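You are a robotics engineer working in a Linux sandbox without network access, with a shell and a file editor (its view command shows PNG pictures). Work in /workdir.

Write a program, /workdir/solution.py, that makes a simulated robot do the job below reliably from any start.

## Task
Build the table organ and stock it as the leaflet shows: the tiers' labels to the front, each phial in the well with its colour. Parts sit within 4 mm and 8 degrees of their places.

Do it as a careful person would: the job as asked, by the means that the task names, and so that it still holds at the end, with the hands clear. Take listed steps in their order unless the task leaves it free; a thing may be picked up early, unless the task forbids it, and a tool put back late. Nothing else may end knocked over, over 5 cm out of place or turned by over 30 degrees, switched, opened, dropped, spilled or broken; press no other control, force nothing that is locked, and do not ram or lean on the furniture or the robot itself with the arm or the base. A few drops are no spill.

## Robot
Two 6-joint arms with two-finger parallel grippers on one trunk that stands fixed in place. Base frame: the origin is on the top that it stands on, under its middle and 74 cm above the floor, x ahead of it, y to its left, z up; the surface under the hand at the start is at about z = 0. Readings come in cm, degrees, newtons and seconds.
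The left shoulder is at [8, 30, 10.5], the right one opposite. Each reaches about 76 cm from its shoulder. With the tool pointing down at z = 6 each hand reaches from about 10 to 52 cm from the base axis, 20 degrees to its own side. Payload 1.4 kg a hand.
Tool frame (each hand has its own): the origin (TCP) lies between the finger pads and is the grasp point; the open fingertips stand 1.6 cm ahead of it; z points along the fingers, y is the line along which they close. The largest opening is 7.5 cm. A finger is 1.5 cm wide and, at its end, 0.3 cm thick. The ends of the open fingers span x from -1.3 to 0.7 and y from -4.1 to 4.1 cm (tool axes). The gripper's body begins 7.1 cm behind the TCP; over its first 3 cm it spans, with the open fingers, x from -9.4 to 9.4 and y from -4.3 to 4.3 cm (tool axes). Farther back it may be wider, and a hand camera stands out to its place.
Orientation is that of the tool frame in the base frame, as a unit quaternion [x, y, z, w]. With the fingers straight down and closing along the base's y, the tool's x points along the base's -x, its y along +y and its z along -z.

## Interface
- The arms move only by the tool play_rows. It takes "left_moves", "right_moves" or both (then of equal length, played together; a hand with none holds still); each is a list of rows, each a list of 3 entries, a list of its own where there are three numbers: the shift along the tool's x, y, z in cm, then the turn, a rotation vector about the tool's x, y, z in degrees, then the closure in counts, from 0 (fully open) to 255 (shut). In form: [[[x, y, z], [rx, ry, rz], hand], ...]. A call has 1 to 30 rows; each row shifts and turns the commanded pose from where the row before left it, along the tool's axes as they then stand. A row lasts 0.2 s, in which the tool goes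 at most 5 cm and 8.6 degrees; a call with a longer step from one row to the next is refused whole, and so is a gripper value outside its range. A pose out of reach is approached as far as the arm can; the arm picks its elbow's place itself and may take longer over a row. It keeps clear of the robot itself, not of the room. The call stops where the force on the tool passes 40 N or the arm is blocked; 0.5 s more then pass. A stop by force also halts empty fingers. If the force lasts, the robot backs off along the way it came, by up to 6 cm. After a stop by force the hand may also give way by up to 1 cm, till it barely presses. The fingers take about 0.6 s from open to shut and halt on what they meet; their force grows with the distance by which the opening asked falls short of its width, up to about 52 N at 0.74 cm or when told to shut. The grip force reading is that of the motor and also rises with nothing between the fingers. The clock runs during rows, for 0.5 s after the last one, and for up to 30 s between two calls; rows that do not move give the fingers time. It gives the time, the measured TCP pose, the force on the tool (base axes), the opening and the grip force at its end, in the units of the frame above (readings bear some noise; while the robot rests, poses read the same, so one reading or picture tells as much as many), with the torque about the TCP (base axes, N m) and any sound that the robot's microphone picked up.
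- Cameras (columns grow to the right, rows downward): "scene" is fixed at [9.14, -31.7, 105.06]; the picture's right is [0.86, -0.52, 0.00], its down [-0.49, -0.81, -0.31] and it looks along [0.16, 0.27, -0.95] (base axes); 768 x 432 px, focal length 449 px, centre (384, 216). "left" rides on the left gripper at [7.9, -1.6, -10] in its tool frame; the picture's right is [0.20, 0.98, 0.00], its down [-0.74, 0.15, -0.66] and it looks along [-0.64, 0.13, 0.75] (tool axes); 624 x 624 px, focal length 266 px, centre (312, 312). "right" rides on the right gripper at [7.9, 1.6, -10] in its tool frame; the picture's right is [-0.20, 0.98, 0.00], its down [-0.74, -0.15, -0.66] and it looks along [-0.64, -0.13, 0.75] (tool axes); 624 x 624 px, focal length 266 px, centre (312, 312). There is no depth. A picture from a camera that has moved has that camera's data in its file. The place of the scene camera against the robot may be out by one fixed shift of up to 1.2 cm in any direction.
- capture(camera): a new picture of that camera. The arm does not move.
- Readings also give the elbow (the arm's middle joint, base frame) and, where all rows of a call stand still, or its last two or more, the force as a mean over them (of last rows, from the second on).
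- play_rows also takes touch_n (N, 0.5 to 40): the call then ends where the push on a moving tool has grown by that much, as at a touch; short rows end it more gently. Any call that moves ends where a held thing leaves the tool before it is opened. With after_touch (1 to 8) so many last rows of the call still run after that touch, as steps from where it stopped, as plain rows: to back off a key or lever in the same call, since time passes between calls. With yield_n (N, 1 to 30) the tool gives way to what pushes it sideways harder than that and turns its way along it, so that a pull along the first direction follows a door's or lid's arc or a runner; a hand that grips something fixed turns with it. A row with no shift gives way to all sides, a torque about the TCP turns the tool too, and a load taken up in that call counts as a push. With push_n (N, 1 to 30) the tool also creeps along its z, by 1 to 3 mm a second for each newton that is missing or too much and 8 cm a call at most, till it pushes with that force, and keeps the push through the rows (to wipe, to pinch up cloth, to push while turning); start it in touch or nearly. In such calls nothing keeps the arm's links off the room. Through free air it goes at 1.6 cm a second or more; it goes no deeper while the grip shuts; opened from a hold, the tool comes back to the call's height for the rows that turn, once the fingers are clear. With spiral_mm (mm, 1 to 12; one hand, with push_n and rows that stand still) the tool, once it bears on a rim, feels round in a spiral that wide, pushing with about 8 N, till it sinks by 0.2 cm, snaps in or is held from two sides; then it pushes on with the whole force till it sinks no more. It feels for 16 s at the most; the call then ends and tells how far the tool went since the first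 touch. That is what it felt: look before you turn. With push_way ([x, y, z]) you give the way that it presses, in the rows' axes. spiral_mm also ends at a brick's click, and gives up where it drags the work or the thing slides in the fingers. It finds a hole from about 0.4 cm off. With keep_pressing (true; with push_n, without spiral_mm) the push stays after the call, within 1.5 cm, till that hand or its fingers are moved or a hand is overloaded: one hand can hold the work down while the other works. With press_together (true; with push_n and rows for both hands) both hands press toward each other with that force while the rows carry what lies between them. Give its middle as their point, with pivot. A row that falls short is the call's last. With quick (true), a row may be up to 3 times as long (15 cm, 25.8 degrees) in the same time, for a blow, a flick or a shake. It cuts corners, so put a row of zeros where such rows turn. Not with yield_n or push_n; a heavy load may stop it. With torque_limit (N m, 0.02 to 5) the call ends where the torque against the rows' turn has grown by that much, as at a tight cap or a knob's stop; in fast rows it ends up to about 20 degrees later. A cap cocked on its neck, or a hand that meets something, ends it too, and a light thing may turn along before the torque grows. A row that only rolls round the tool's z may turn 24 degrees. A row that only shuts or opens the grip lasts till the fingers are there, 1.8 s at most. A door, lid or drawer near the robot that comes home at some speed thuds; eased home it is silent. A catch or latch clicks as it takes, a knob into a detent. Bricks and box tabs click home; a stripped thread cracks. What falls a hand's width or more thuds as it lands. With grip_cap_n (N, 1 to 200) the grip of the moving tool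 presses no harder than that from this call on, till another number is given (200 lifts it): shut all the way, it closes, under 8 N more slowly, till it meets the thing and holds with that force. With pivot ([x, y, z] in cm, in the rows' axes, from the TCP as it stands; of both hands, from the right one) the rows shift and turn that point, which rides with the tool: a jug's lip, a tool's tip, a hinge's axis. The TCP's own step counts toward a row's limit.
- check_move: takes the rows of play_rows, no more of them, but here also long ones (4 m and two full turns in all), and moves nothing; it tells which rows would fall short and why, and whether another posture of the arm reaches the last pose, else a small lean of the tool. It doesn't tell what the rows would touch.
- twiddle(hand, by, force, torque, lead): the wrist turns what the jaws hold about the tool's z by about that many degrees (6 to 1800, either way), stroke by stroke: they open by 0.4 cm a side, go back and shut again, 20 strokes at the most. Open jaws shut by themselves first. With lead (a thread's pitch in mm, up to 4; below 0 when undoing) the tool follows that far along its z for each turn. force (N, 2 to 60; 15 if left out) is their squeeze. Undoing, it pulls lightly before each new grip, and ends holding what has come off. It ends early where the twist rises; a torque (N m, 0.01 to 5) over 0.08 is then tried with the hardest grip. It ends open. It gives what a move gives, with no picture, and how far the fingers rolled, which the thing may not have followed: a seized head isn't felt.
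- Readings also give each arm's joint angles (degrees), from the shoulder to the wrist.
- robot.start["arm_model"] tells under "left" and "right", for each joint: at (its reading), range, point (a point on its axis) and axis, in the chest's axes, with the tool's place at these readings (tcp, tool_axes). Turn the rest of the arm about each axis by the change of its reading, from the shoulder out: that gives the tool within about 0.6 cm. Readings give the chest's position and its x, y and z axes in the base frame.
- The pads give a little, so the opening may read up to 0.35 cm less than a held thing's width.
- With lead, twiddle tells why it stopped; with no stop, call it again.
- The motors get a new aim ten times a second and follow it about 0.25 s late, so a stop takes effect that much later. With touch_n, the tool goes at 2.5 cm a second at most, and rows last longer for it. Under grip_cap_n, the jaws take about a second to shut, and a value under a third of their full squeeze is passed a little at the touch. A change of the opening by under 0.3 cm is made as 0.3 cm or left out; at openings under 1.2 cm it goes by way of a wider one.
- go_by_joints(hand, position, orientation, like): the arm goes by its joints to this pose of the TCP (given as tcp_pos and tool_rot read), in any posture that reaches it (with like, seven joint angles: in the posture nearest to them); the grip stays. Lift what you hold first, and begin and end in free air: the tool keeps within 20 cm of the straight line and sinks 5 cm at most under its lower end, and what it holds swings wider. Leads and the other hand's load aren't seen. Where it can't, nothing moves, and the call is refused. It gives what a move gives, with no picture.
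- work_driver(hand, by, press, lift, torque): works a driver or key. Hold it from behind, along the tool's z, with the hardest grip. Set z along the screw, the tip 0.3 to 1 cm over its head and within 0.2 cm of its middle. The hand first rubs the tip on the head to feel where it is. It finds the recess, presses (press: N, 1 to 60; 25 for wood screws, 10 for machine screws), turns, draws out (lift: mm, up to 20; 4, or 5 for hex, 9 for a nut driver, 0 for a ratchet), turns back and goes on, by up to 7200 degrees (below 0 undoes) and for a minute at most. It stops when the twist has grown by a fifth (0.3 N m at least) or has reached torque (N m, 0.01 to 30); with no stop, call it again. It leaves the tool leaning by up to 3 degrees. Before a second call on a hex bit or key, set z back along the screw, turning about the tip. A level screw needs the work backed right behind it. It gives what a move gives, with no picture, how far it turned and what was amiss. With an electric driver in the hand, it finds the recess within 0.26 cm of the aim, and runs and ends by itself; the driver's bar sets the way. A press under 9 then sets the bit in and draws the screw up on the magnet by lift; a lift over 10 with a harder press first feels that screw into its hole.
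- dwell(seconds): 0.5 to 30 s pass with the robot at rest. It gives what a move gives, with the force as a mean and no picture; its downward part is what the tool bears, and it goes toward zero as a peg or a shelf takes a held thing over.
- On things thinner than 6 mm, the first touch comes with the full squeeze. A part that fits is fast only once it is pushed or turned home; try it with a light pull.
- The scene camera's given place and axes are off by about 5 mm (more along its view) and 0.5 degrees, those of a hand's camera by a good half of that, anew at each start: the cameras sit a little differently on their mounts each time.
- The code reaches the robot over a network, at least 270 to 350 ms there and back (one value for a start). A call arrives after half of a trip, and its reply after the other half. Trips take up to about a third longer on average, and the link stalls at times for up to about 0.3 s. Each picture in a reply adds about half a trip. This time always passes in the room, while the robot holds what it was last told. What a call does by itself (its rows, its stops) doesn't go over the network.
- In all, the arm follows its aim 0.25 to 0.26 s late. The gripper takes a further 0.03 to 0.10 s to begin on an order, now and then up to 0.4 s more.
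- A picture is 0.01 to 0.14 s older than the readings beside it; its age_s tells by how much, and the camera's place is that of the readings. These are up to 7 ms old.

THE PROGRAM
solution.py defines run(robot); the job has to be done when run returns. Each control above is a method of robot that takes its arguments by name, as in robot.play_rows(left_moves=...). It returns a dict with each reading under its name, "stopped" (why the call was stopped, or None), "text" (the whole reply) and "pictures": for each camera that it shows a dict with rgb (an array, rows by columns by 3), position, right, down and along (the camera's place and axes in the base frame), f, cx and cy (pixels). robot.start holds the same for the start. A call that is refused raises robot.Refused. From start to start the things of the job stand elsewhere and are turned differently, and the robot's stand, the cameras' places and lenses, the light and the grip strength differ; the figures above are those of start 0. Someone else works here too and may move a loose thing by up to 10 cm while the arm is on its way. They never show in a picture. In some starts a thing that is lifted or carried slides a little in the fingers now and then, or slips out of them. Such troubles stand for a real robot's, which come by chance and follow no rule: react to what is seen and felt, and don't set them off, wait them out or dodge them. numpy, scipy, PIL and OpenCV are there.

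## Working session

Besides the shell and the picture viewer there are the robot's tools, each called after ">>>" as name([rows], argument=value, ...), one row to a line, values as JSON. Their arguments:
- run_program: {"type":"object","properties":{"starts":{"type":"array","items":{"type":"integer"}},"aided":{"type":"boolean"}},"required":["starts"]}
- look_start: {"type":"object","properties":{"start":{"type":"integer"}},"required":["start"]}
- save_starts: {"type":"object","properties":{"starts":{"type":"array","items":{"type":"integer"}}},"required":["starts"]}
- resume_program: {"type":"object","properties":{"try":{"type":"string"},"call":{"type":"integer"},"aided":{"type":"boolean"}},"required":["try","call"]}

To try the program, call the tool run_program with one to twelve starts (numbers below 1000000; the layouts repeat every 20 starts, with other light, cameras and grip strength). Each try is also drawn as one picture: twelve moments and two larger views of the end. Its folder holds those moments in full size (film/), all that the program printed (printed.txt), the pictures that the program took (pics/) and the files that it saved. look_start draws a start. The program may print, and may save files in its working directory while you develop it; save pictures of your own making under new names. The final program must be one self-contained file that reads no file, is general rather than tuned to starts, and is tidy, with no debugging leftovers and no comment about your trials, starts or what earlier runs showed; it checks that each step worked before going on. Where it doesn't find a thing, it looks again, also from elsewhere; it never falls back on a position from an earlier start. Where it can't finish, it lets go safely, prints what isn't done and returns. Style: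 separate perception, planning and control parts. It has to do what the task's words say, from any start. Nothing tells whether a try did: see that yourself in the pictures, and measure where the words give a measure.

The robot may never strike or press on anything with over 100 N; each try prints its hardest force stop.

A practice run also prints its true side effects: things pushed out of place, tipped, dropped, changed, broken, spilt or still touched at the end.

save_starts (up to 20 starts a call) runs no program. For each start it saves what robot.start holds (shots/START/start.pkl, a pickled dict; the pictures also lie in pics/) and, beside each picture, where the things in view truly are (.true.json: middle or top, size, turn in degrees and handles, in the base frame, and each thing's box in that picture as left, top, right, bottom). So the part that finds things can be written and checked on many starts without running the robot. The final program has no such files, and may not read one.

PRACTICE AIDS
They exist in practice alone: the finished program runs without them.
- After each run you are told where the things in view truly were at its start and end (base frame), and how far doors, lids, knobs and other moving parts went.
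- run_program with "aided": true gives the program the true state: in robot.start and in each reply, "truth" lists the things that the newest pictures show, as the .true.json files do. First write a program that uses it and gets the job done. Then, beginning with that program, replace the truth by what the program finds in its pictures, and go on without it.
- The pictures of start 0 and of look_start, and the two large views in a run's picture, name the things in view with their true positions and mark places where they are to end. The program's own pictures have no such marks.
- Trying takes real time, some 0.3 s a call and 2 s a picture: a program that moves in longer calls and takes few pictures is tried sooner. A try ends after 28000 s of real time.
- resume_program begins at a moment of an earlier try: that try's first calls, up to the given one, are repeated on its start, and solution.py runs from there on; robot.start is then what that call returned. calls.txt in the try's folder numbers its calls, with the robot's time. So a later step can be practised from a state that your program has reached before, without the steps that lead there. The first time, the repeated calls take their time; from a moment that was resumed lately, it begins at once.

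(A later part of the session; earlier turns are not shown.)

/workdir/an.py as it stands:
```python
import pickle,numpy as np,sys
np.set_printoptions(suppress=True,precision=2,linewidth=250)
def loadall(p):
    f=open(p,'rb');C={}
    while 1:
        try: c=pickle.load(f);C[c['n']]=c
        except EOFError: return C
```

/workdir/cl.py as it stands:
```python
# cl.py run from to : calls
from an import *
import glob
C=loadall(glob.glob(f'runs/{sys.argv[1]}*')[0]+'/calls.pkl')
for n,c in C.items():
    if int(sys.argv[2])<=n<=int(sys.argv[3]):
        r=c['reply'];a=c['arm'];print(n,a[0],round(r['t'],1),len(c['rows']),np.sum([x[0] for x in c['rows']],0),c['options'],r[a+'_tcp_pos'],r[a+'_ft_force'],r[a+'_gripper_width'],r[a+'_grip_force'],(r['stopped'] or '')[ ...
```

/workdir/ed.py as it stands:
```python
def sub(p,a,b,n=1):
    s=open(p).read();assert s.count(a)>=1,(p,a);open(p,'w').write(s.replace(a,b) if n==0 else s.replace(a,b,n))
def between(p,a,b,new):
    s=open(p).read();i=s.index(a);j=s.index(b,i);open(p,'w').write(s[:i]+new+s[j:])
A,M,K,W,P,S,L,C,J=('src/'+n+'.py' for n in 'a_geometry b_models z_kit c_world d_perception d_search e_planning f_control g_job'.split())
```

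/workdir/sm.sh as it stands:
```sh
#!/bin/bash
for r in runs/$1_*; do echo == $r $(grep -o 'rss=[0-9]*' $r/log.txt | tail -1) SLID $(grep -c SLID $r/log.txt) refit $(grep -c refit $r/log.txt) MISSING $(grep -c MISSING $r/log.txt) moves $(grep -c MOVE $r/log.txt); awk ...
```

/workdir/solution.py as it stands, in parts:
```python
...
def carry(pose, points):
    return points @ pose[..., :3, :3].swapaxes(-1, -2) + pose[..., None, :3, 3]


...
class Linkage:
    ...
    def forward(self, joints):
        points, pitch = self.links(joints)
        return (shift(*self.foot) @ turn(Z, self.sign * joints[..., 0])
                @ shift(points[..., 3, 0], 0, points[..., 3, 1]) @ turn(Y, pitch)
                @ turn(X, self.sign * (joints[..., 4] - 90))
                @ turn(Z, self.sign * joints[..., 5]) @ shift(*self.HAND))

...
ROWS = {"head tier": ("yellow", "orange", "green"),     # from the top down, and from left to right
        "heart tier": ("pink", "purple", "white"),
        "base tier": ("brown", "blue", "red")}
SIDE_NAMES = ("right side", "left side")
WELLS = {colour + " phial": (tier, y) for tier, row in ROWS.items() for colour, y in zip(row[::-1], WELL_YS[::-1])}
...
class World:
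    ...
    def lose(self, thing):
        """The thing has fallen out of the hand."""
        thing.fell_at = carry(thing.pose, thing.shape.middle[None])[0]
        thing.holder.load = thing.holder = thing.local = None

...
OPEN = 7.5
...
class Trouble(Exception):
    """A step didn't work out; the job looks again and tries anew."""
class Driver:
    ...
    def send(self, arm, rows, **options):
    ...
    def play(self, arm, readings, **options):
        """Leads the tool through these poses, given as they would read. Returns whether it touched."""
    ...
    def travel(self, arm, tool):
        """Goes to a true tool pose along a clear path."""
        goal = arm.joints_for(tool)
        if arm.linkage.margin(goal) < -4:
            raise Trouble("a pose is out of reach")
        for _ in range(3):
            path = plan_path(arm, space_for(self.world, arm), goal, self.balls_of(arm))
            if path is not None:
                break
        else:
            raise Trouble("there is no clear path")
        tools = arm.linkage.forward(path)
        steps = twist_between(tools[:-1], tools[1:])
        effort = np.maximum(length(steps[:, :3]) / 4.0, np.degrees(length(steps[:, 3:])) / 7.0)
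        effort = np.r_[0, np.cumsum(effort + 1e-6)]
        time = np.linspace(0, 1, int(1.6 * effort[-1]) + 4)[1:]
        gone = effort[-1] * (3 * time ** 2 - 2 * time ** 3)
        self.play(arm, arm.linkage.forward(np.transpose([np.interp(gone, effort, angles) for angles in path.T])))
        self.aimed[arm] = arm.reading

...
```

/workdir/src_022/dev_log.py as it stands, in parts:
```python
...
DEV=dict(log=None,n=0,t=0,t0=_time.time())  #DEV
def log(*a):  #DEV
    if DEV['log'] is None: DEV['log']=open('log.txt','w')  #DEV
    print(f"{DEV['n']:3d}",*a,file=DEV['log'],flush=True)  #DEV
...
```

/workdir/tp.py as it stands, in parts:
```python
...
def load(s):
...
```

```bash
cd /workdir; cat > /tmp/e1.py <<'EOF'
from ed import *
sub(C,'''        self.play(arm, arm.linkage.forward(np.transpose([np.interp(gone, effort, angles) for angles in path.T])))
''','''        readings = arm.linkage.forward(np.transpose([np.interp(gone, effort, angles) for angles in path.T]))
        dev_drop(self, arm, readings)  #DEV
        self.play(arm, readings)
''')
open('src/dev_log.py','a').write('''def dev_drop(driver,arm,readings):  #DEV
    D=globals().get('DEV_DROP')  #DEV
    if not(D and arm.load and arm.load.name in D): return  #DEV
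    th=arm.load;p,fmax=D.pop(th.name);rng=np.random.default_rng()  #DEV
    if rng.random()>p: return  #DEV
    k=int(rng.uniform(0,fmax)*len(readings))  #DEV
    if k: driver.play(arm,readings[:k])  #DEV
    log('DROP',th.name,k,len(readings),carry(th.pose,th.shape.middle[None])[0])  #DEV
    c=round(255*(1-(arm.width+1)/OPEN));driver.send(arm,[[[0,0,0],[0,0,0],c]]*5);driver.send(arm,[[[0,0,0],[0,0,0],255]]*4)  #DEV
    if arm.width<.5*driver.held_width[arm]: driver.world.lose(th);raise Trouble('dropped on purpose')  #DEV
    raise Trouble('drop failed')  #DEV
''')
EOF
python /tmp/e1.py; ./build.sh; cat >> solution.py <<'EOF'
DEV_DROP={**dict.fromkeys(SIDE_NAMES,(.5,.35)),'crest':(.8,.35),**dict.fromkeys(ROWS,(.4,.5)),**dict.fromkeys(WELLS,(.3,.4)),'pot':(.6,.4)}
EOF
sed -i 's/TROUBLE|STOP/TROUBLE|DROP|STOP/' sm.sh; grep -n 'look l' runs/023_start84/log.txt | awk '$2>100 && $2<112' | head -3; python ov.py 023_start84 1 2 r109 r104
```

```text
(no output)
```

>>> run_program(starts=[120,126,130,133,138,141])

```text
start 120: the program ran to its end; ended at 1315 s after 736 calls; force stops 0; side effects: none; picture: runs/026_start120/film.png
truly, at the start (base frame, cm): stepped organ side middle [34.5, 5.5, 8.7], turned -90.0 degrees; stepped organ side middle [34.5, 10.0, 8.7], turned -90.0 degrees; organ crest board middle [34.5, -23.5, 3.4], turned 0.0 degrees; base note tier middle [34.5, -37.3, 2.1], turned -180.0 degrees; brown capped phial middle [31.2, 22.0, 4.2], turned -90.0 degrees; blue capped phial middle [37.4, 28.0, 4.2], turned -90.0 degrees; red capped phial middle [24.8, 17.9, 4.2], turned -90.0 degrees; heart note tier middle [34.5, -45.1, 2.1], turned -180.0 degrees; pink capped phial middle [35.7, 16.6, 4.2], turned -45.0 degrees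; purple capped phial middle [24.5, 29.3, 4.2], turned 31.0 degrees; white capped phial middle [31.2, 16.0, 4.2], turned -90.0 degrees; head note tier middle [34.5, -29.5, 2.1], turned -180.0 degrees; yellow capped phial middle [37.4, 22.0, 4.2], turned -90.0 degrees; orange capped phial middle [25.0, 22.0, 4.2], turned -90.0 degrees; green capped phial middle [31.2, 28.0, 4.2], turned -90.0 degrees; china blotter pot middle [46.3, 20.1, 4.3], turned 162.0 degrees
truly, at the end (base frame, cm): stepped organ side middle [35.5, -17.8, 10.3], turned -90.0 degrees; stepped organ side middle [35.5, -0.2, 10.3], turned -90.0 degrees; organ crest board middle [42.9, -9.0, 17.5], turned 90.0 degrees; base note tier middle [29.3, -9.1, 6.1], turned -90.0 degrees; brown capped phial middle [29.3, -4.1, 8.7], turned -93.0 degrees; blue capped phial middle [29.3, -9.1, 8.7], turned -103.0 degrees; red capped phial middle [29.3, -14.1, 8.7], turned -139.0 degrees; heart note tier middle [34.3, -9.1, 8.7], turned -90.0 degrees; pink capped phial middle [34.2, -4.2, 11.3], turned -157.0 degrees; purple capped phial middle [34.3, -9.2, 11.3], turned 58.0 degrees; white capped phial middle [34.3, -14.0, 11.3], turned 31.0 degrees; head note tier middle [39.3, -9.1, 11.3], turned -90.0 degrees; yellow capped phial middle [39.3, -4.1, 13.9], turned -84.0 degrees; orange capped phial middle [39.3, -9.1, 13.9], turned -141.0 degrees; green capped phial middle [39.3, -14.1, 13.9], turned -99.0 degrees; china blotter pot middle [24.3, -9.0, 5.9], turned 170.0 degrees
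The organ is built and stocked.

start 126: the program ran to its end; ended at 1392 s after 828 calls; force stops 0; side effects: none; picture: runs/026_start126/film.png
truly, at the start (base frame, cm): stepped organ side middle [34.5, 5.5, 8.7], turned -90.0 degrees; stepped organ side middle [34.5, 10.0, 8.7], turned -90.0 degrees; organ crest board middle [34.5, -23.5, 3.4], turned 0.0 degrees; base note tier middle [34.5, -37.3, 2.1], turned -180.0 degrees; brown capped phial middle [31.2, 22.0, 4.2], turned -90.0 degrees; blue capped phial middle [37.4, 28.0, 4.2], turned -90.0 degrees; red capped phial middle [25.0, 16.0, 4.2], turned -90.0 degrees; heart note tier middle [34.5, -45.1, 2.1], turned -180.0 degrees; pink capped phial middle [37.4, 16.0, 4.2], turned -90.0 degrees; purple capped phial middle [25.0, 28.0, 4.2], turned -90.0 degrees; white capped phial middle [31.2, 16.0, 4.2], turned -90.0 degrees; head note tier middle [34.5, -29.5, 2.1], turned -180.0 degrees; yellow capped phial middle [37.4, 22.0, 4.2], turned -90.0 degrees; orange capped phial middle [25.0, 22.0, 4.2], turned -90.0 degrees; green capped phial middle [31.2, 28.0, 4.2], turned -90.0 degrees; china blotter pot middle [42.3, 21.7, 4.3], turned 83.0 degrees
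truly, at the end (base frame, cm): stepped organ side middle [35.5, -17.8, 10.3], turned -90.0 degrees; stepped organ side middle [35.5, -0.2, 10.3], turned -90.0 degrees; organ crest board middle [42.9, -8.9, 17.5], turned 90.0 degrees; base note tier middle [29.4, -9.0, 6.1], turned -90.0 degrees; brown capped phial middle [29.3, -4.1, 8.7], turned -14.0 degrees; blue capped phial middle [29.4, -9.1, 8.7], turned -102.0 degrees; red capped phial middle [29.5, -14.1, 8.7], turned -134.0 degrees; heart note tier middle [34.3, -9.1, 8.7], turned -90.0 degrees; pink capped phial middle [34.3, -4.2, 11.3], turned -86.0 degrees; purple capped phial middle [34.3, -9.1, 11.3], turned -137.0 degrees; white capped phial middle [34.4, -14.1, 11.3], turned 31.0 degrees; head note tier middle [39.4, -9.1, 11.3], turned -90.0 degrees; yellow capped phial middle [39.3, -4.1, 13.9], turned -88.0 degrees; orange capped phial middle [39.4, -9.1, 13.9], turned -160.0 degrees; green capped phial middle [39.3, -14.1, 13.9], turned -132.0 degrees; china blotter pot middle [24.3, -9.0, 5.9], turned 80.0 degrees
The organ is built and stocked.

start 130: the program ran to its end; ended at 1179 s after 710 calls; force stops 0; side effects: none; picture: runs/026_start130/film.png
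truly, at the start (base frame, cm): stepped organ side middle [34.5, 5.5, 8.7], turned -90.0 degrees; stepped organ side middle [34.5, 10.0, 8.7], turned -90.0 degrees; organ crest board middle [34.5, -23.5, 3.4], turned 0.0 degrees; base note tier middle [34.5, -37.3, 2.1], turned -180.0 degrees; brown capped phial middle [31.2, 22.0, 4.2], turned -90.0 degrees; blue capped phial middle [37.4, 28.0, 4.2], turned -90.0 degrees; heart note tier middle [34.5, -45.1, 2.1], turned -180.0 degrees; pink capped phial middle [35.9, 16.0, 4.2], turned -159.0 degrees; purple capped phial middle [25.0, 28.0, 4.2], turned -90.0 degrees; white capped phial middle [31.2, 16.0, 4.2], turned -90.0 degrees; head note tier middle [34.5, -29.5, 2.1], turned -180.0 degrees; yellow capped phial middle [37.4, 22.0, 4.2], turned -90.0 degrees; orange capped phial middle [25.0, 22.0, 4.2], turned -90.0 degrees; green capped phial middle [32.7, 28.2, 4.2], turned -99.0 degrees; china blotter pot middle [42.7, 17.3, 4.3], turned -169.0 degrees; table organ plinth middle [33.5, -9.0, 2.6], turned -90.0 degrees
truly, at the end (base frame, cm): stepped organ side middle [35.5, -17.8, 10.3], turned -90.0 degrees; stepped organ side middle [35.5, -0.2, 10.3], turned -90.0 degrees; organ crest board middle [42.9, -9.1, 17.5], turned 90.0 degrees; base note tier middle [29.4, -9.0, 6.1], turned -90.0 degrees; brown capped phial middle [29.4, -4.1, 8.7], turned -84.0 degrees; blue capped phial middle [29.5, -9.0, 8.7], turned -102.0 degrees; red capped phial middle [29.5, -14.0, 8.7], turned 47.0 degrees; heart note tier middle [34.4, -9.0, 8.7], turned -90.0 degrees; pink capped phial middle [34.4, -4.0, 11.3], turned 154.0 degrees; purple capped phial middle [34.4, -9.0, 11.3], turned -131.0 degrees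; white capped phial middle [34.4, -14.0, 11.3], turned -149.0 degrees; head note tier middle [39.4, -9.0, 11.3], turned -90.0 degrees; yellow capped phial middle [39.5, -4.0, 13.9], turned -88.0 degrees; orange capped phial middle [39.5, -9.1, 13.9], turned 174.0 degrees; green capped phial middle [39.4, -14.1, 13.9], turned -118.0 degrees; china blotter pot middle [24.3, -9.0, 5.9], turned -160.0 degrees
The organ is built and stocked.

start 133: the program ran to its end; ended at 1221 s after 690 calls; force stops 0; side effects: none; picture: runs/026_start133/film.png
truly, at the start (base frame, cm): stepped organ side middle [34.5, 5.5, 8.7], turned -90.0 degrees; stepped organ side middle [34.5, 10.0, 8.7], turned -90.0 degrees; organ crest board middle [34.5, -23.5, 3.4], turned 0.0 degrees; base note tier middle [34.5, -37.3, 2.1], turned -180.0 degrees; brown capped phial middle [31.2, 22.0, 4.2], turned -90.0 degrees; blue capped phial middle [37.4, 28.0, 4.2], turned -90.0 degrees; red capped phial middle [25.0, 16.0, 4.2], turned -90.0 degrees; heart note tier middle [34.5, -45.1, 2.1], turned -180.0 degrees; pink capped phial middle [37.4, 16.0, 4.2], turned -90.0 degrees; purple capped phial middle [25.0, 28.0, 4.2], turned -90.0 degrees; white capped phial middle [31.2, 16.0, 4.2], turned -90.0 degrees; head note tier middle [34.5, -29.5, 2.1], turned -180.0 degrees; yellow capped phial middle [37.4, 22.0, 4.2], turned -90.0 degrees; orange capped phial middle [24.4, 23.1, 4.2], turned 44.0 degrees; green capped phial middle [31.2, 28.0, 4.2], turned -90.0 degrees; china blotter pot middle [45.0, 17.5, 4.3], turned 153.0 degrees
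truly, at the end (base frame, cm): stepped organ side middle [35.5, -17.8, 10.3], turned -90.0 degrees; stepped organ side middle [35.5, -0.2, 10.3], turned -90.0 degrees; organ crest board middle [42.9, -8.9, 17.5], turned 90.0 degrees; base note tier middle [29.4, -9.1, 6.1], turned -90.0 degrees; brown capped phial middle [29.4, -4.1, 8.7], turned -98.0 degrees; blue capped phial middle [29.4, -9.1, 8.7], turned -105.0 degrees; red capped phial middle [29.4, -14.1, 8.7], turned -149.0 degrees; heart note tier middle [34.2, -9.0, 8.7], turned -90.0 degrees; pink capped phial middle [34.2, -4.0, 11.3], turned -86.0 degrees; purple capped phial middle [34.3, -9.1, 11.3], turned -99.0 degrees; white capped phial middle [34.3, -14.0, 11.3], turned -109.0 degrees; head note tier middle [39.3, -9.0, 11.3], turned -90.0 degrees; yellow capped phial middle [39.3, -4.1, 13.9], turned -86.0 degrees; orange capped phial middle [39.3, -9.1, 13.9], turned -22.0 degrees; green capped phial middle [39.3, -14.1, 13.9], turned -131.0 degrees; china blotter pot middle [24.3, -9.0, 5.9], turned 177.0 degrees
The organ is built and stocked.

start 138: the program ran to its end; ended at 1625 s after 905 calls; force stops 0; side effects: none; picture: runs/026_start138/film.png
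truly, at the start (base frame, cm): stepped organ side middle [34.5, 5.5, 8.7], turned -90.0 degrees; stepped organ side middle [34.5, 10.0, 8.7], turned -90.0 degrees; organ crest board middle [34.5, -23.5, 3.4], turned 0.0 degrees; base note tier middle [34.5, -37.3, 2.1], turned -180.0 degrees; brown capped phial middle [31.2, 22.0, 4.2], turned -90.0 degrees; blue capped phial middle [37.4, 28.0, 4.2], turned -90.0 degrees; red capped phial middle [25.0, 16.0, 4.2], turned -90.0 degrees; heart note tier middle [34.5, -45.1, 2.1], turned -180.0 degrees; pink capped phial middle [37.4, 16.0, 4.2], turned -90.0 degrees; purple capped phial middle [24.9, 28.9, 4.2], turned 9.0 degrees; white capped phial middle [31.2, 16.0, 4.2], turned -90.0 degrees; head note tier middle [34.5, -29.5, 2.1], turned -180.0 degrees; yellow capped phial middle [37.4, 22.0, 4.2], turned -90.0 degrees; orange capped phial middle [23.5, 22.6, 4.2], turned 59.0 degrees; green capped phial middle [31.2, 28.0, 4.2], turned -90.0 degrees; china blotter pot middle [47.0, 22.0, 4.3], turned -23.0 degrees
truly, at the end (base frame, cm): stepped organ side middle [35.5, -17.9, 10.3], turned -90.0 degrees; stepped organ side middle [35.5, -0.3, 10.3], turned -90.0 degrees; organ crest board middle [42.9, -9.0, 17.5], turned 90.0 degrees; base note tier middle [29.4, -9.0, 6.1], turned -90.0 degrees; brown capped phial middle [29.5, -9.1, 8.7], turned -71.0 degrees; blue capped phial middle [29.5, -4.1, 8.7], turned -1.0 degrees; red capped phial middle [29.5, -14.0, 8.7], turned -139.0 degrees; heart note tier middle [34.4, -9.1, 8.7], turned -90.0 degrees; pink capped phial middle [34.4, -4.2, 11.3], turned -79.0 degrees; purple capped phial middle [34.3, -9.1, 11.3], turned -33.0 degrees; white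 capped phial middle [34.5, -14.2, 11.3], turned -128.0 degrees; head note tier middle [39.4, -9.1, 11.3], turned -90.0 degrees; yellow capped phial middle [39.4, -4.0, 13.9], turned -88.0 degrees; orange capped phial middle [39.3, -9.0, 13.9], turned -34.0 degrees; green capped phial middle [39.3, -14.2, 13.9], turned -140.0 degrees; china blotter pot middle [33.8, 13.0, 2.6], turned -80.0 degrees
Stopped: there is no way to move the pot
Not done: pot

start 141: the program ran to its end; ended at 284 s after 137 calls; force stops 0; side effects: none; picture: runs/026_start141/film.png
truly, at the start (base frame, cm): stepped organ side middle [34.5, 5.5, 8.7], turned -90.0 degrees; stepped organ side middle [34.5, 10.0, 8.7], turned -90.0 degrees; organ crest board middle [34.5, -23.5, 3.4], turned 0.0 degrees; base note tier middle [34.5, -37.3, 2.1], turned -180.0 degrees; brown capped phial middle [32.9, 20.4, 4.2], turned 87.0 degrees; blue capped phial middle [37.4, 28.0, 4.2], turned -90.0 degrees; red capped phial middle [25.0, 16.0, 4.2], turned -90.0 degrees; heart note tier middle [34.5, -45.1, 2.1], turned -180.0 degrees; pink capped phial middle [37.4, 16.0, 4.2], turned -90.0 degrees; purple capped phial middle [25.0, 28.0, 4.2], turned -90.0 degrees; white capped phial middle [31.2, 16.0, 4.2], turned -90.0 degrees; head note tier middle [34.5, -29.5, 2.1], turned -180.0 degrees; yellow capped phial middle [37.4, 22.0, 4.2], turned -90.0 degrees; orange capped phial middle [25.0, 22.0, 4.2], turned -90.0 degrees; green capped phial middle [31.2, 28.0, 4.2], turned -90.0 degrees; china blotter pot middle [43.2, 25.2, 4.3], turned 11.0 degrees
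truly, at the end (base frame, cm): stepped organ side middle [35.6, -17.8, 10.3], turned -90.0 degrees; stepped organ side middle [35.6, -0.2, 10.3], turned -90.0 degrees; organ crest board middle [41.4, -23.6, 2.7], turned -14.0 degrees; base note tier middle [34.5, -37.3, 2.1], turned -180.0 degrees; brown capped phial middle [32.9, 20.4, 4.2], turned 87.0 degrees; blue capped phial middle [37.4, 28.0, 4.2], turned -90.0 degrees; red capped phial middle [25.0, 16.0, 4.2], turned -90.0 degrees; heart note tier middle [34.5, -45.1, 2.1], turned -180.0 degrees; pink capped phial middle [37.4, 16.0, 4.2], turned -90.0 degrees; purple capped phial middle [25.0, 28.0, 4.2], turned -90.0 degrees; head note tier middle [34.6, -29.9, 2.1], turned 178.0 degrees; yellow capped phial middle [37.4, 22.0, 4.2], turned -90.0 degrees; orange capped phial middle [25.0, 22.0, 4.2], turned -90.0 degrees; green capped phial middle [31.2, 28.0, 4.2], turned -90.0 degrees; china blotter pot middle [43.2, 25.2, 4.3], turned 11.0 degrees; table organ plinth middle [33.5, -9.0, 2.6], turned -90.0 degrees
Stopped: there is no way to move the crest
Not done: crest, head tier, heart tier, base tier, green phial, orange phial, yellow phial, white phial, purple phial, pink phial, red phial, blue phial, brown phial, pot
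```

```bash
cd /workdir; ./sm.sh 026
```

```text
== runs/026_start120 rss=436 SLID 4 refit 3 MISSING 9 moves 23
 34 DROP right side 0 14 [33.94  5.91 11.55]
 36 TROUBLE drop failed
 36 SET DOWN 131 [33.96  5.94  1.19]
135 DROP crest 2 26 [ 34.74 -22.96   7.29]
137 TROUBLE dropped on purpose
284 DROP green phial 1 25 [30.46 28.36  7.36]
286 TROUBLE drop failed
286 SET DOWN 67 [30.54 28.42  1.19]
351 DROP orange phial 6 28 [26.73 19.33 13.74]
352   SOUND heard: thud
353 TROUBLE dropped on purpose
430 DROP white phial 5 17 [30.86 10.5  12.27]
432 TROUBLE dropped on purpose
556 retry pink phial
568 retry pink phial
581 retry pink phial
694 DROP pot 1 36 [45.69 20.54  7.32]
696 TROUBLE dropped on purpose
== runs/026_start126 rss=437 SLID 6 refit 3 MISSING 11 moves 25
 36 DROP right side 2 15 [33.83  4.83 12.99]
 38 TROUBLE drop failed
 38 SET DOWN 49 [33.34  5.57  1.2 ]
 48     held off [0.3  0.1  0.22] [0.9 4.1 0.8]
118 DROP left side 1 10 [33.34  9.51 11.98]
120 TROUBLE drop failed
120 SET DOWN 57 [33.33 10.1   1.21]
129     held off [-0.56  0.34 -0.69] [-7.   0.1 20.2]
136     held off [-0.54  0.16 -0.75] [-0.4  0.2 17.8]
161 retry left side
321 DROP base tier 0 31 [ 33.39 -37.27   5.02]
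323 TROUBLE dropped on purpose
390 retry green phial
472 DROP white phial 5 20 [30.03 10.74 11.53]
474 TROUBLE dropped on purpose
657 DROP blue phial 4 22 [35.65 25.39 10.16]
659 TROUBLE dropped on purpose
707 DROP brown phial 4 15 [28.99 17.67 10.37]
709 TROUBLE dropped on purpose
715 TROUBLE there is no way to move the brown phial
788 DROP pot 1 31 [41.32 21.72  7.48]
790 TROUBLE dropped on purpose
== runs/026_start130 rss=473 SLID 15 refit 15 MISSING 4 moves 20
 39 DROP right side 2 13 [36.1   4.47 13.1 ]
 41 TROUBLE drop failed
 41 SET DOWN 129 [36.12  5.08  1.16]
 50     held off [-0.29 -0.08 -0.77] [-4.8 -1.2 16.5]
 57     held off [-0.29  0.04 -0.72] [-1.7 -0.9 17.8]
 64     held off [-0.18  0.04 -0.73] [-2.7 -1.7 20.8]
 71     held off [-0.09 -0.05 -0.68] [ 0.9 -2.9 19.9]
 78     held off [0.43 0.1  0.31] [-3.1 -3.7 15.3]
 85     held off [ 0.56 -0.04  0.39] [-6.5 -1.3 12.3]
 88 TROUBLE the right side doesn't go in
 89 SET DOWN 109 [36.12  5.08  1.16]
192 DROP crest 0 31 [ 36.42 -23.96   6.43]
194 TROUBLE dropped on purpose
292 DROP heart tier 0 30 [ 36.63 -45.55   4.99]
294 TROUBLE dropped on purpose
530 DROP pink phial 0 13 [37.38 15.61  7.14]
532 TROUBLE drop failed
532 SET DOWN 97 [37.45 15.62  1.15]
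== runs/026_start133 rss=429 SLID 1 refit 0 MISSING 10 moves 23
 73 DROP left side 3 10 [35.26  6.84 14.42]
 75 TROUBLE dropped on purpose
259 DROP green phial 3 27 [32.22 26.74  9.22]
261 TROUBLE dropped on purpose
402 DROP purple phial 3 21 [26.56 26.51  9.43]
404 TROUBLE dropped on purpose
535 DROP red phial 3 16 [25.5  12.53  8.53]
537 TROUBLE dropped on purpose
651 DROP pot 2 24 [44.95 16.39  8.05]
653 TROUBLE dropped on purpose
== runs/026_start138 rss=453 SLID 15 refit 21 MISSING 45 moves 32
 71 DROP left side 2 9 [34.26  9.66 12.5 ]
 73 TROUBLE drop failed
 73 SET DOWN 29 [33.6  10.09  1.19]
 82     held off [ 0.38 -0.    0.25] [-1.5  1.9 -0.3]
145 DROP crest 2 27 [ 33.88 -23.4    7.26]
147 TROUBLE dropped on purpose
158 TROUBLE the crest isn't where it was
227   STOP stopped in row 6 (right hand): the held thing left the tool; the commanded pose is now the measured one
228 TROUBLE the head tier slipped out of the hand
274 DROP heart tier 0 29 [ 33.63 -44.97   5.  ]
276 TROUBLE dropped on purpose
320 TROUBLE the base tier isn't where it was
382 retry green phial
408 DROP orange phial 2 22 [22.77 22.05  8.1 ]
410 TROUBLE dropped on purpose
502 DROP white phial 1 17 [30.24 15.79  7.48]
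504 TROUBLE drop failed
504 SET DOWN 253 [30.3  16.12  1.2 ]
576     held off [-0.1  -0.12  0.37] [1.2 0.5 5. ]
657 retry red phial
685 DROP blue phial 4 21 [35.6  25.91 10.85]
687 TROUBLE dropped on purpose
707 DROP brown phial 3 14 [31.58 20.85  8.85]
709 TROUBLE dropped on purpose
751 retry blue phial
773 TROUBLE something keeps the hand from the brown phial
782 TROUBLE something keeps the hand from the brown phial
784 TROUBLE the brown phial isn't where it was
790 TROUBLE the brown phial isn't where it was
798 TROUBLE the brown phial isn't where it was
876 DROP pot 7 20 [37.67 14.06 12.15]
878 TROUBLE dropped on purpose
884 TROUBLE there is no way to move the pot
886 TROUBLE there is no way to move the pot
888 TROUBLE there is no way to move the pot
890 TROUBLE there is no way to move the pot
892 TROUBLE there is no way to move the pot
894 TROUBLE there is no way to move the pot
896 TROUBLE there is no way to move the pot
898 TROUBLE there is no way to move the pot
900 TROUBLE there is no way to move the pot
900 TROUBLE there is no way to move the pot
902 TROUBLE there is no way to move the pot
904 TROUBLE there is no way to move the pot
== runs/026_start141 rss=466 SLID 0 refit 1 MISSING 13 moves 3
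106 DROP crest 8 25 [ 38.17 -23.67  15.77]
107   SOUND heard: thud
108 TROUBLE dropped on purpose
114 TROUBLE there is no way to move the crest
116 TROUBLE there is no way to move the crest
118 TROUBLE there is no way to move the crest
120 TROUBLE there is no way to move the crest
122 TROUBLE there is no way to move the crest
124 TROUBLE there is no way to move the crest
126 TROUBLE there is no way to move the crest
128 TROUBLE there is no way to move the crest
130 TROUBLE there is no way to move the crest
132 TROUBLE there is no way to move the crest
134 TROUBLE there is no way to move the crest
136 TROUBLE there is no way to move the crest
```

View /workdir/v/a.png

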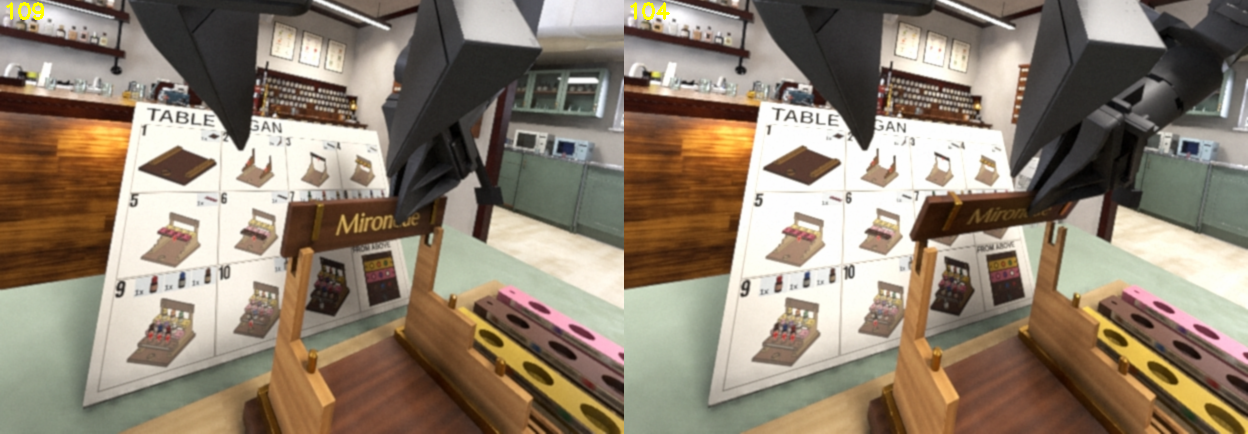

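```bash
cd /workdir; awk '$1>=674 && $1<=830' runs/026_start138/log.txt | grep -v -E 'look . \[[^!]*$' | cut -c1-170
```

```text
680   before grip [ 0.01 -0.04  0.09]
681   width 2.58 2.65
684   in hand [-0.06 -0.01 -0.13] [ 0.13 -0.59 -0.07] 2.58
685 DROP blue phial 4 21 [35.6  25.91 10.85]
687 TROUBLE dropped on purpose
689 MISSING ['blue phial']
691 MISSING ['blue phial']
693   search blue phial FOUND 1 1.07 0.87 [30.54 25.67  2.45] -85 -0.06
693 MOVE brown phial left 2.65 [31.27 20.07  1.15] tilt 30 t=1210 rss=453
702   before grip [ 0.04 -0.05 -0.08]
703   width 2.58 2.65
706   in hand [-0.08 -0.01 -0.01] [ 0.07 -0.96 -0.04] 2.58
707 DROP brown phial 3 14 [31.58 20.85  8.85]
709 TROUBLE dropped on purpose
711 MISSING ['brown phial']
712   refit blue phial 0.1 0.15 [ 0.22 -0.5  -0.06  0.02  2.    1.8 ]
713   look l [ 0.02 -0.04 -0.02] [-0.04 -0.01 -0.05] 10 blue:10/103!
713 MISSING ['blue phial', 'brown phial']
714   refit blue phial 0.05 0.1 [ 0.82 -0.34  0.36  0.    0.59  1.72]
715   look l [-0.03  0.04  0.02] [-0.06  0.04 -0.26] 4 blue:5/86!
715   search blue phial FOUND 0 0.94 0.83 [36.45 23.79  2.55] 63 0.0
715   search brown phial none 1 0.67 0.56 [32.83 22.85  7.27] -35 0.85
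715 MISSING ['brown phial']
717   search brown phial none 1 0.77 0.44 [23.9  -0.62  5.41] 19 0.56
717 MISSING ['brown phial']
719   search brown phial FOUND 1 0.88 0.72 [24.73 57.13  2.28] -70 -0.52
719 MOVE blue phial left 2.65 final tilt 65 t=1264 rss=453
727   before grip [0.03 0.02 0.06]
728   width 2.62 2.65
731   in hand [ 0.12 -0.01 -0.26] [-0.05  1.11  0.13] 2.62
733   SLID blue phial 0.64 0.7 [-0.13  0.23  0.01  2.28  1.67  0.07]
740   hover (0, 0, 0) [0.01 0.02 1.44] [ 0.03  0.17 -0.13] [ 0.4  0.6 -0.5]
741     push False [ 0.05  0.22 -0.32] [0.1 0.1 1.5]
742     push False [-0.08  0.11 -0.33] [-0.7  0.7  0.4]
742   entry [ 0.12 -0.15  1.  ] [-0.84 -0.55  0.22] [-0.7  0.7  0.4]
742   SLID blue phial 0.67 0.72 [ 0.46 -0.53  0.23 -3.94 -3.43  0.07]
743   entered [ 0.5  -0.79  1.28] [-4.84 -4.06  0.22] [-0.7  0.7  0.4]
747   SLID blue phial 0.43 0.62 [-0.15  0.17 -0.19 -0.36 -0.27 -0.  ]
751   hover (0, 0, 0) [-0.02  0.04  1.48] [-0.01  0.05 -0.22] [-0.5  0.6  1. ]
752   entry [ 0.   -0.02  0.65] [ 0.13 -0.05  0.19] [-1.1  1.2  0. ]
754   entered [0.07 0.05 0.67] [0.05 0.15 0.3 ] [-1.1  1.2  0. ]
757   down [ 0.03 -0.01  0.  ] [0.34 0.65 0.14] [-0.1 -0.1  0.9]
761   placed [ 0.06 -0.03 -0.01] [-0.04 -0.2   0.16]
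761 MOVE brown phial left 2.65 [31.25 19.37  2.5 ] tilt 110 t=1333 rss=453
770     push True [ 0.24  0.56 -1.2 ] [0. 0. 0.]
771     push True [ 0.37  0.91 -1.1 ] [-0.1 -1.   1.3]
772     push True [ 0.56  1.08 -1.05] [0.5 0.4 1.5]
773 TROUBLE something keeps the hand from the brown phial
773 MOVE brown phial left 2.65 [31.51 24.7   2.49] tilt 110 t=1367 rss=453
779     push True [ 0.07  0.03 -1.09] [-0.6 -0.2 -0.3]
780     push True [ 0.11  0.26 -0.75] [-0.2  1.   1. ]
781     push True [ 0.13  0.26 -0.75] [-1.1 -0.4  0.9]
782 TROUBLE something keeps the hand from the brown phial
782 MOVE brown phial left 2.65 [23.18 22.33  2.51] tilt 130 t=1386 rss=453
783   refit brown phial 0.48 0.59 [  0.16   1.44   0.69 -10.12  -9.5  -15.36]
784   look l [ 0. -0.  0.] [-0.   -0.01  0.02] 0 brow:48/75!
784 TROUBLE the brown phial isn't where it was
784 MISSING ['brown phial']
785   refit brown phial 0.52 0.6 [  0.19   0.93   1.25 -17.6    2.73  -6.87]
786   look l [ 0. -0.  0.] [-0. -0.  0.] 0 brow:52/75!
786 MISSING ['brown phial']
788 MOVE brown phial left 2.65 [24.16 12.74  2.52] tilt 110 t=1398 rss=453
789   refit brown phial 0.27 0.5 [ -0.6    1.29  -0.35 -10.    -7.53 -12.92]
790   look l [ 0.01  0.01 -0.  ] [ 0.06 -0.04  0.  ] 0 brow:27/99!
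790 TROUBLE the brown phial isn't where it was
790 MISSING ['brown phial']
791   refit brown phial 0.46 0.59 [-0.1   0.74  0.13 -6.73 -1.41 -3.89]
792   look l [ 0.01  0.01 -0.  ] [ 0.03 -0.02  0.  ] 0 brow:46/56!
792 MISSING ['brown phial']
793   refit brown phial 0.51 0.55 [ 0.03  0.61  0.31 -6.53 -1.03 -0.94]
794   look l [ 0.  0. -0.] [ 0. -0. -0.] 0 brow:51/61!
794 MISSING ['brown phial']
796 MOVE brown phial left 2.65 [27.82 22.44  2.5 ] tilt 110 t=1415 rss=453
797   refit brown phial 0.24 0.45 [ -0.59   1.34  -0.32 -10.74 -10.27  -9.43]
798   look l [-0. -0.  0.] [-0.01  0.01  0.  ] 0 brow:24/101!
798 TROUBLE the brown phial isn't where it was
798 MISSING ['brown phial']
799   refit brown phial 0.32 0.37 [-0.65  1.12 -0.42 -4.62  3.46  2.07]
800   look l [-0. -0.  0.] [-0.  0.  0.] 0 brow:32/81!
800 MISSING ['brown phial']
801   refit brown phial 0.45 0.51 [-0.37  0.72  0.12 -3.93 -2.94 -6.25]
802   look l [-0. -0.  0.] [-0.  0.  0.] 0 brow:45/57!
802 MISSING ['brown phial']
804   look l [-0. -0.  0.] [-0.  0.  0.] 0 brow:33/74!
804 MISSING ['brown phial']
805   refit brown phial 0.27 0.31 [ 0.3   0.67 -0.06 -6.37 -3.09 -6.53]
806   look l [ 0.01 -0.01 -0.01] [ 0.03 -0.14  0.14] 2 brow:27/80!
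806 MISSING ['brown phial']
807   refit brown phial 0.38 0.51 [ -0.11   1.13   0.21 -10.82  -1.41  -5.62]
808   look l [-0.04  0.02  0.  ] [-0.05  0.07 -0.27] 1 brow:38/68!
808   search brown phial FOUND 0 0.8 0.75 [24.52 57.43  1.35] -145 0.0
808 MOVE brown phial left 2.65 [42.8  24.12  2.47] tilt 60 t=1442 rss=453
817   before grip [-0.03 -0.06 -0.01]
818   width 2.57 2.65
821   in hand [-0.04  0.   -0.02] [-0.04 -0.21 -0.07] 2.57
826   hover (0, 0, 0) [-0.19  0.33  0.09] [ 0.02  0.01 -0.22] [ 0.8 -0.2  0.2]
828   down [ 0.03 -0.01 -0.02] [ 0.03 -0.05 -0.17] [0.4 1.4 2.5]
```

```bash
cd /workdir; awk '$1>=104 && $1<=120' runs/026_start141/log.txt | cut -c1-170; ls runs/026_start141/state_* | tail -20 | tr '\n' ' '; awk '$1>=876 && $1<=888' runs/026_start138/log.txt | cut -c1-170; ls runs/026_start138/state_8[89]* | tr '\n' ' '; python ov.py 026_start141 1 2 114 116; cp v/a.png v/b.png; python ov.py 026_start138 1 2 884 886; python -c "
import cv2,numpy as np;cv2.imwrite('v/a.png',np.vstack([cv2.imread('v/b.png'),cv2.imread('v/a.png')]))"
```

```text
105   look r [-0.02  0.    0.  ] [0.09 0.03 0.09] 7 cres:65/209
105   in hand [ 0.06  0.03 -0.08] [-0.3   0.16  0.22] 0.7
106 DROP crest 8 25 [ 38.17 -23.67  15.77]
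107   SOUND heard: thud
108 TROUBLE dropped on purpose
110 MISSING ['crest']
112   look r [-0.03  0.06  0.01] [ 0.06  0.07 -0.04] 8 
112 MISSING ['crest']
114   look r [ 0.04 -0.03 -0.02] [-0.19 -0.04 -0.11] 9 
114   search crest FOUND 1 1.1 0.76 [ 39.45 -23.31   2.78] 177 0.03
114 TROUBLE there is no way to move the crest
114 MISSING ['crest']
116   look r [-0.07  0.03  0.05] [0.2  0.18 0.22] 8 
116 TROUBLE there is no way to move the crest
116 MISSING ['crest']
118   look r [0.01 0.01 0.01] [ 0.02 -0.07 -0.35] 8 
118 TROUBLE there is no way to move the crest
118 MISSING ['crest']
120   look r [ 0.02  0.01 -0.02] [-0.09 -0.17  0.16] 11 
120 TROUBLE there is no way to move the crest
120 MISSING ['crest']
runs/026_start141/state_114.pkl runs/026_start141/state_116.pkl runs/026_start141/state_118.pkl runs/026_start141/state_120.pkl runs/026_start141/state_122.pkl runs/026_start141/state_124.pkl runs/026_start141/state_126.pkl runs/026_start141/state_128.pkl runs/026_start141/state_130.pkl runs/026_start141/state_132.pkl runs/026_start141/state_134.pkl runs/026_start141/state_136.pkl runs/026_start141/state_21.pkl runs/026_start141/state_58.pkl runs/026_start141/state_90.pkl 876 DROP pot 7 20 [37.67 14.06 12.15]
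878 TROUBLE dropped on purpose
880 MISSING ['pot']
882   look l [-0.03 -0.06  0.02] [-0.19  0.05 -0.16] 4 
882 MISSING ['pot']
884   look l [ 0.04  0.03 -0.01] [ 0.25 -0.12  0.25] 14 
884   search pot FOUND 1 1.08 0.87 [35.58 13.67  2.77] 0 0.13
884 TROUBLE there is no way to move the pot
884 MISSING ['pot']
886   look l [-0.04 -0.02  0.03] [-0.13  0.1   0.04] 12 
886   search pot FOUND 0 1.04 0.87 [32.89 13.06  2.6 ] -167 0.0
886 TROUBLE there is no way to move the pot
886 MISSING ['pot']
888   look l [0.02 0.02 0.  ] [ 0.07  0.05 -0.28] 8 
888 TROUBLE there is no way to move the pot
888 MISSING ['pot']
runs/026_start138/state_884.pkl runs/026_start138/state_886.pkl runs/026_start138/state_888.pkl runs/026_start138/state_890.pkl runs/026_start138/state_892.pkl runs/026_start138/state_894.pkl runs/026_start138/state_896.pkl runs/026_start138/state_898.pkl 
```

View /workdir/v/a.png

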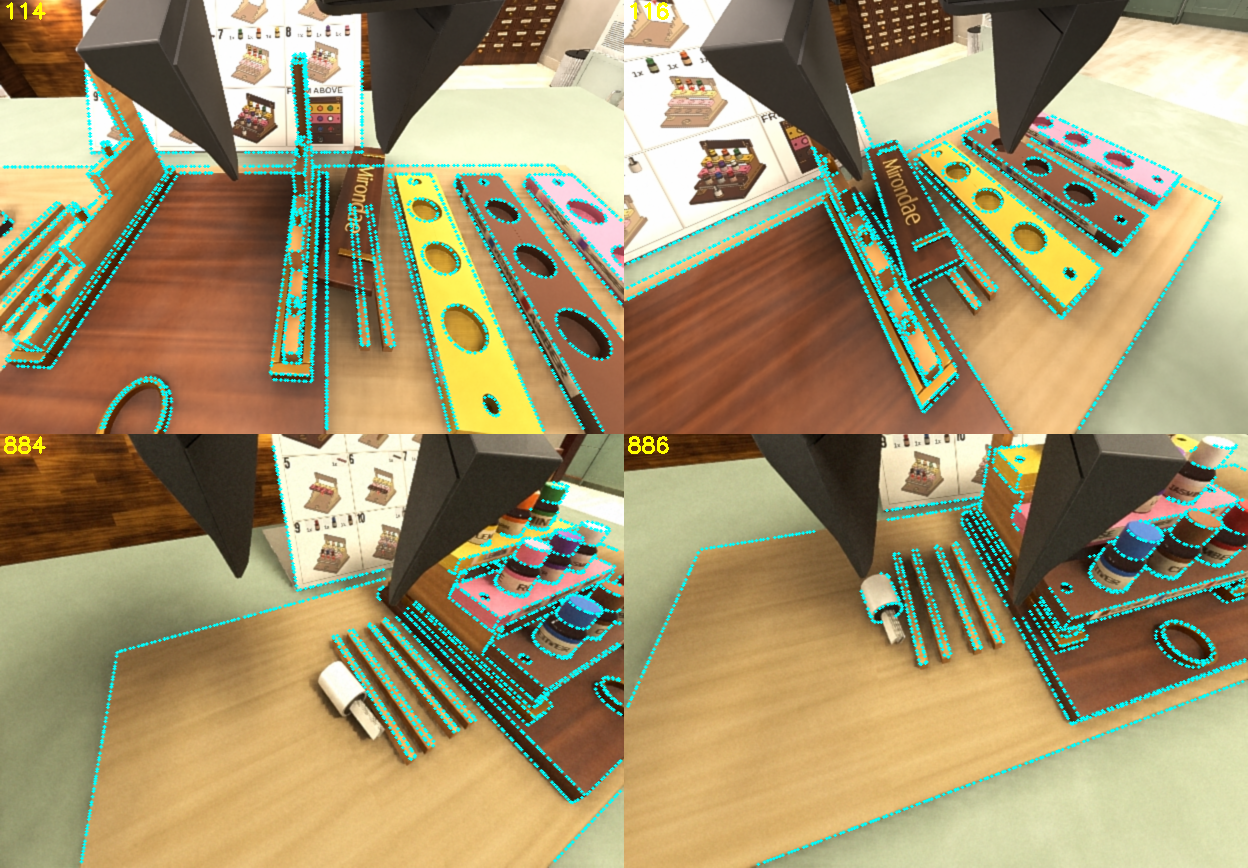

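```bash
cd /workdir; awk '$1>=36 && $1<=66' runs/026_start130/log.txt | cut -c1-170; echo ...; awk '$1>=86 && $1<=112' runs/026_start130/log.txt | grep -v -E 'look . \[[^!]*$' | cut -c1-170; python cl.py 026_start130 39 52 | cut -c1-170; python ov.py 026_start130 1 2 43 46 52 53
```

```text
 38   look r [ 0.03 -0.03 -0.  ] [-0.    0.01 -0.06] 7 righ:69/207
 38   in hand [ 0.06  0.02 -0.16] [-0.34  0.2   0.07] 0.93
 39 DROP right side 2 13 [36.1   4.47 13.1 ]
 41 TROUBLE drop failed
 41 SET DOWN 129 [36.12  5.08  1.16]
 43   look r [0.04 0.1  0.14] [ 0.35 -0.32  0.04] 6 righ:53/218
 44   SLID right side 0.37 0.67 [-1.13 -0.13 -2.89 -0.97  8.42  0.01]
 45   look l [-0.04  0.02  0.02] [-0.56 -0.1   0.06] 13 righ:67/116
 46   look r [-0.03  0.    0.02] [-0.    0.01  0.08] 7 righ:54/218
 47   SLID right side 0.61 0.68 [-0.21 -0.05  0.19 -0.31  1.4  -0.17]
 48   look l [0.   0.01 0.  ] [-0.02  0.05  0.01] 13 righ:68/112
 49   look r [0.   0.02 0.06] [ 0.07 -0.12 -0.03] 7 righ:55/215
 50     held off [-0.29 -0.08 -0.77] [-4.8 -1.2 16.5]
 52   look l [ 0.    0.01 -0.01] [-0.03  0.03 -0.01] 14 righ:69/113
 53   look r [-0.01 -0.01  0.  ] [ 0. -0.  0.] 7 righ:54/219
 54   SLID right side 0.66 0.7 [-0.03 -0.05  0.13 -0.36  0.74 -0.37]
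 55   look l [ 0.  0. -0.] [-0.01  0.02 -0.01] 14 righ:70/108
 56   look r [ 0.06 -0.04  0.02] [-0.01 -0.09 -0.12] 7 righ:53/216
 57     held off [-0.29  0.04 -0.72] [-1.7 -0.9 17.8]
 59   look l [ 0.01 -0.   -0.  ] [-0.01 -0.03 -0.04] 13 righ:69/103
 60   look r [0.02 0.04 0.  ] [ 0.14 -0.04 -0.01] 7 righ:52/214
 61   SLID right side 0.61 0.68 [-0.14 -0.03  0.11 -0.17  1.5  -0.05]
 62   look l [ 0. -0. -0.] [-0.01 -0.01 -0.02] 13 righ:68/97
 63   look r [0.05 0.04 0.05] [ 0.16 -0.12 -0.05] 7 righ:52/221
 64     held off [-0.18  0.04 -0.73] [-2.7 -1.7 20.8]
 66   look l [ 0. -0. -0.] [-0.   -0.01 -0.02] 13 righ:66/98
...
 86   SLID right side 0.62 0.71 [ 0.1   0.01 -0.25  0.02 -1.34 -0.09]
 88 TROUBLE the right side doesn't go in
 89 SET DOWN 109 [36.12  5.08  1.16]
101   hover (0, 0, 0) [-0.03 -0.03  0.43  0.    0.    0.45] [-0.12  0.01  0.16] [ 1.4 -1.8 -1. ]
103   down [ 0.07  0.05 -0.08  0.01 -0.01 -0.03] [-0.18 -0.07 -0.3 ] [-0.6  0.7  0. ]
106 MOVE right side right 0.94 final tilt 35 t=200 rss=473
39 r 106.6 2 [-1.03 -0.71 -0.97] {} [38.65, 3.28, 10.31] [0.4, 0.3, -1.8] 0.93 58.4 
40 r 108.7 5 [0 0 0] {} [38.66, 3.28, 10.42] [0.9, 0.9, -0.4] 1.93 0.0 
41 r 110.6 4 [0 0 0] {} [38.67, 3.23, 10.5] [-0.9, -1.3, 0.5] 0.88 57.8 
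42 r 112.8 3 [1.09 0.72 1.16] {} [39.47, 3.97, 10.23] [-4.6, -3.1, 10.9] 0.88 57.7 
44 l 119.1 22 [-2.75 -7.32  9.24] {} [25.3, 22.56, 17.11] [0.5, -0.3, 0.8] 7.5 0.0 
47 r 122.3 3 [ 1.12 -0.25 -0.01] {} [38.97, 3.81, 9.83] [-2.1, -0.2, 13.9] 0.88 58.3 
50 r 125.3 1 [ 0.67 -0.07  0.29] {} [39.04, 3.81, 9.71] [-4.8, -1.2, 16.5] 0.88 58.3 
51 r 126.9 3 [-0.14 -0.1  -0.5 ] {} [38.97, 3.72, 9.78] [-2.0, -3.0, 9.7] 0.88 58.2 
```

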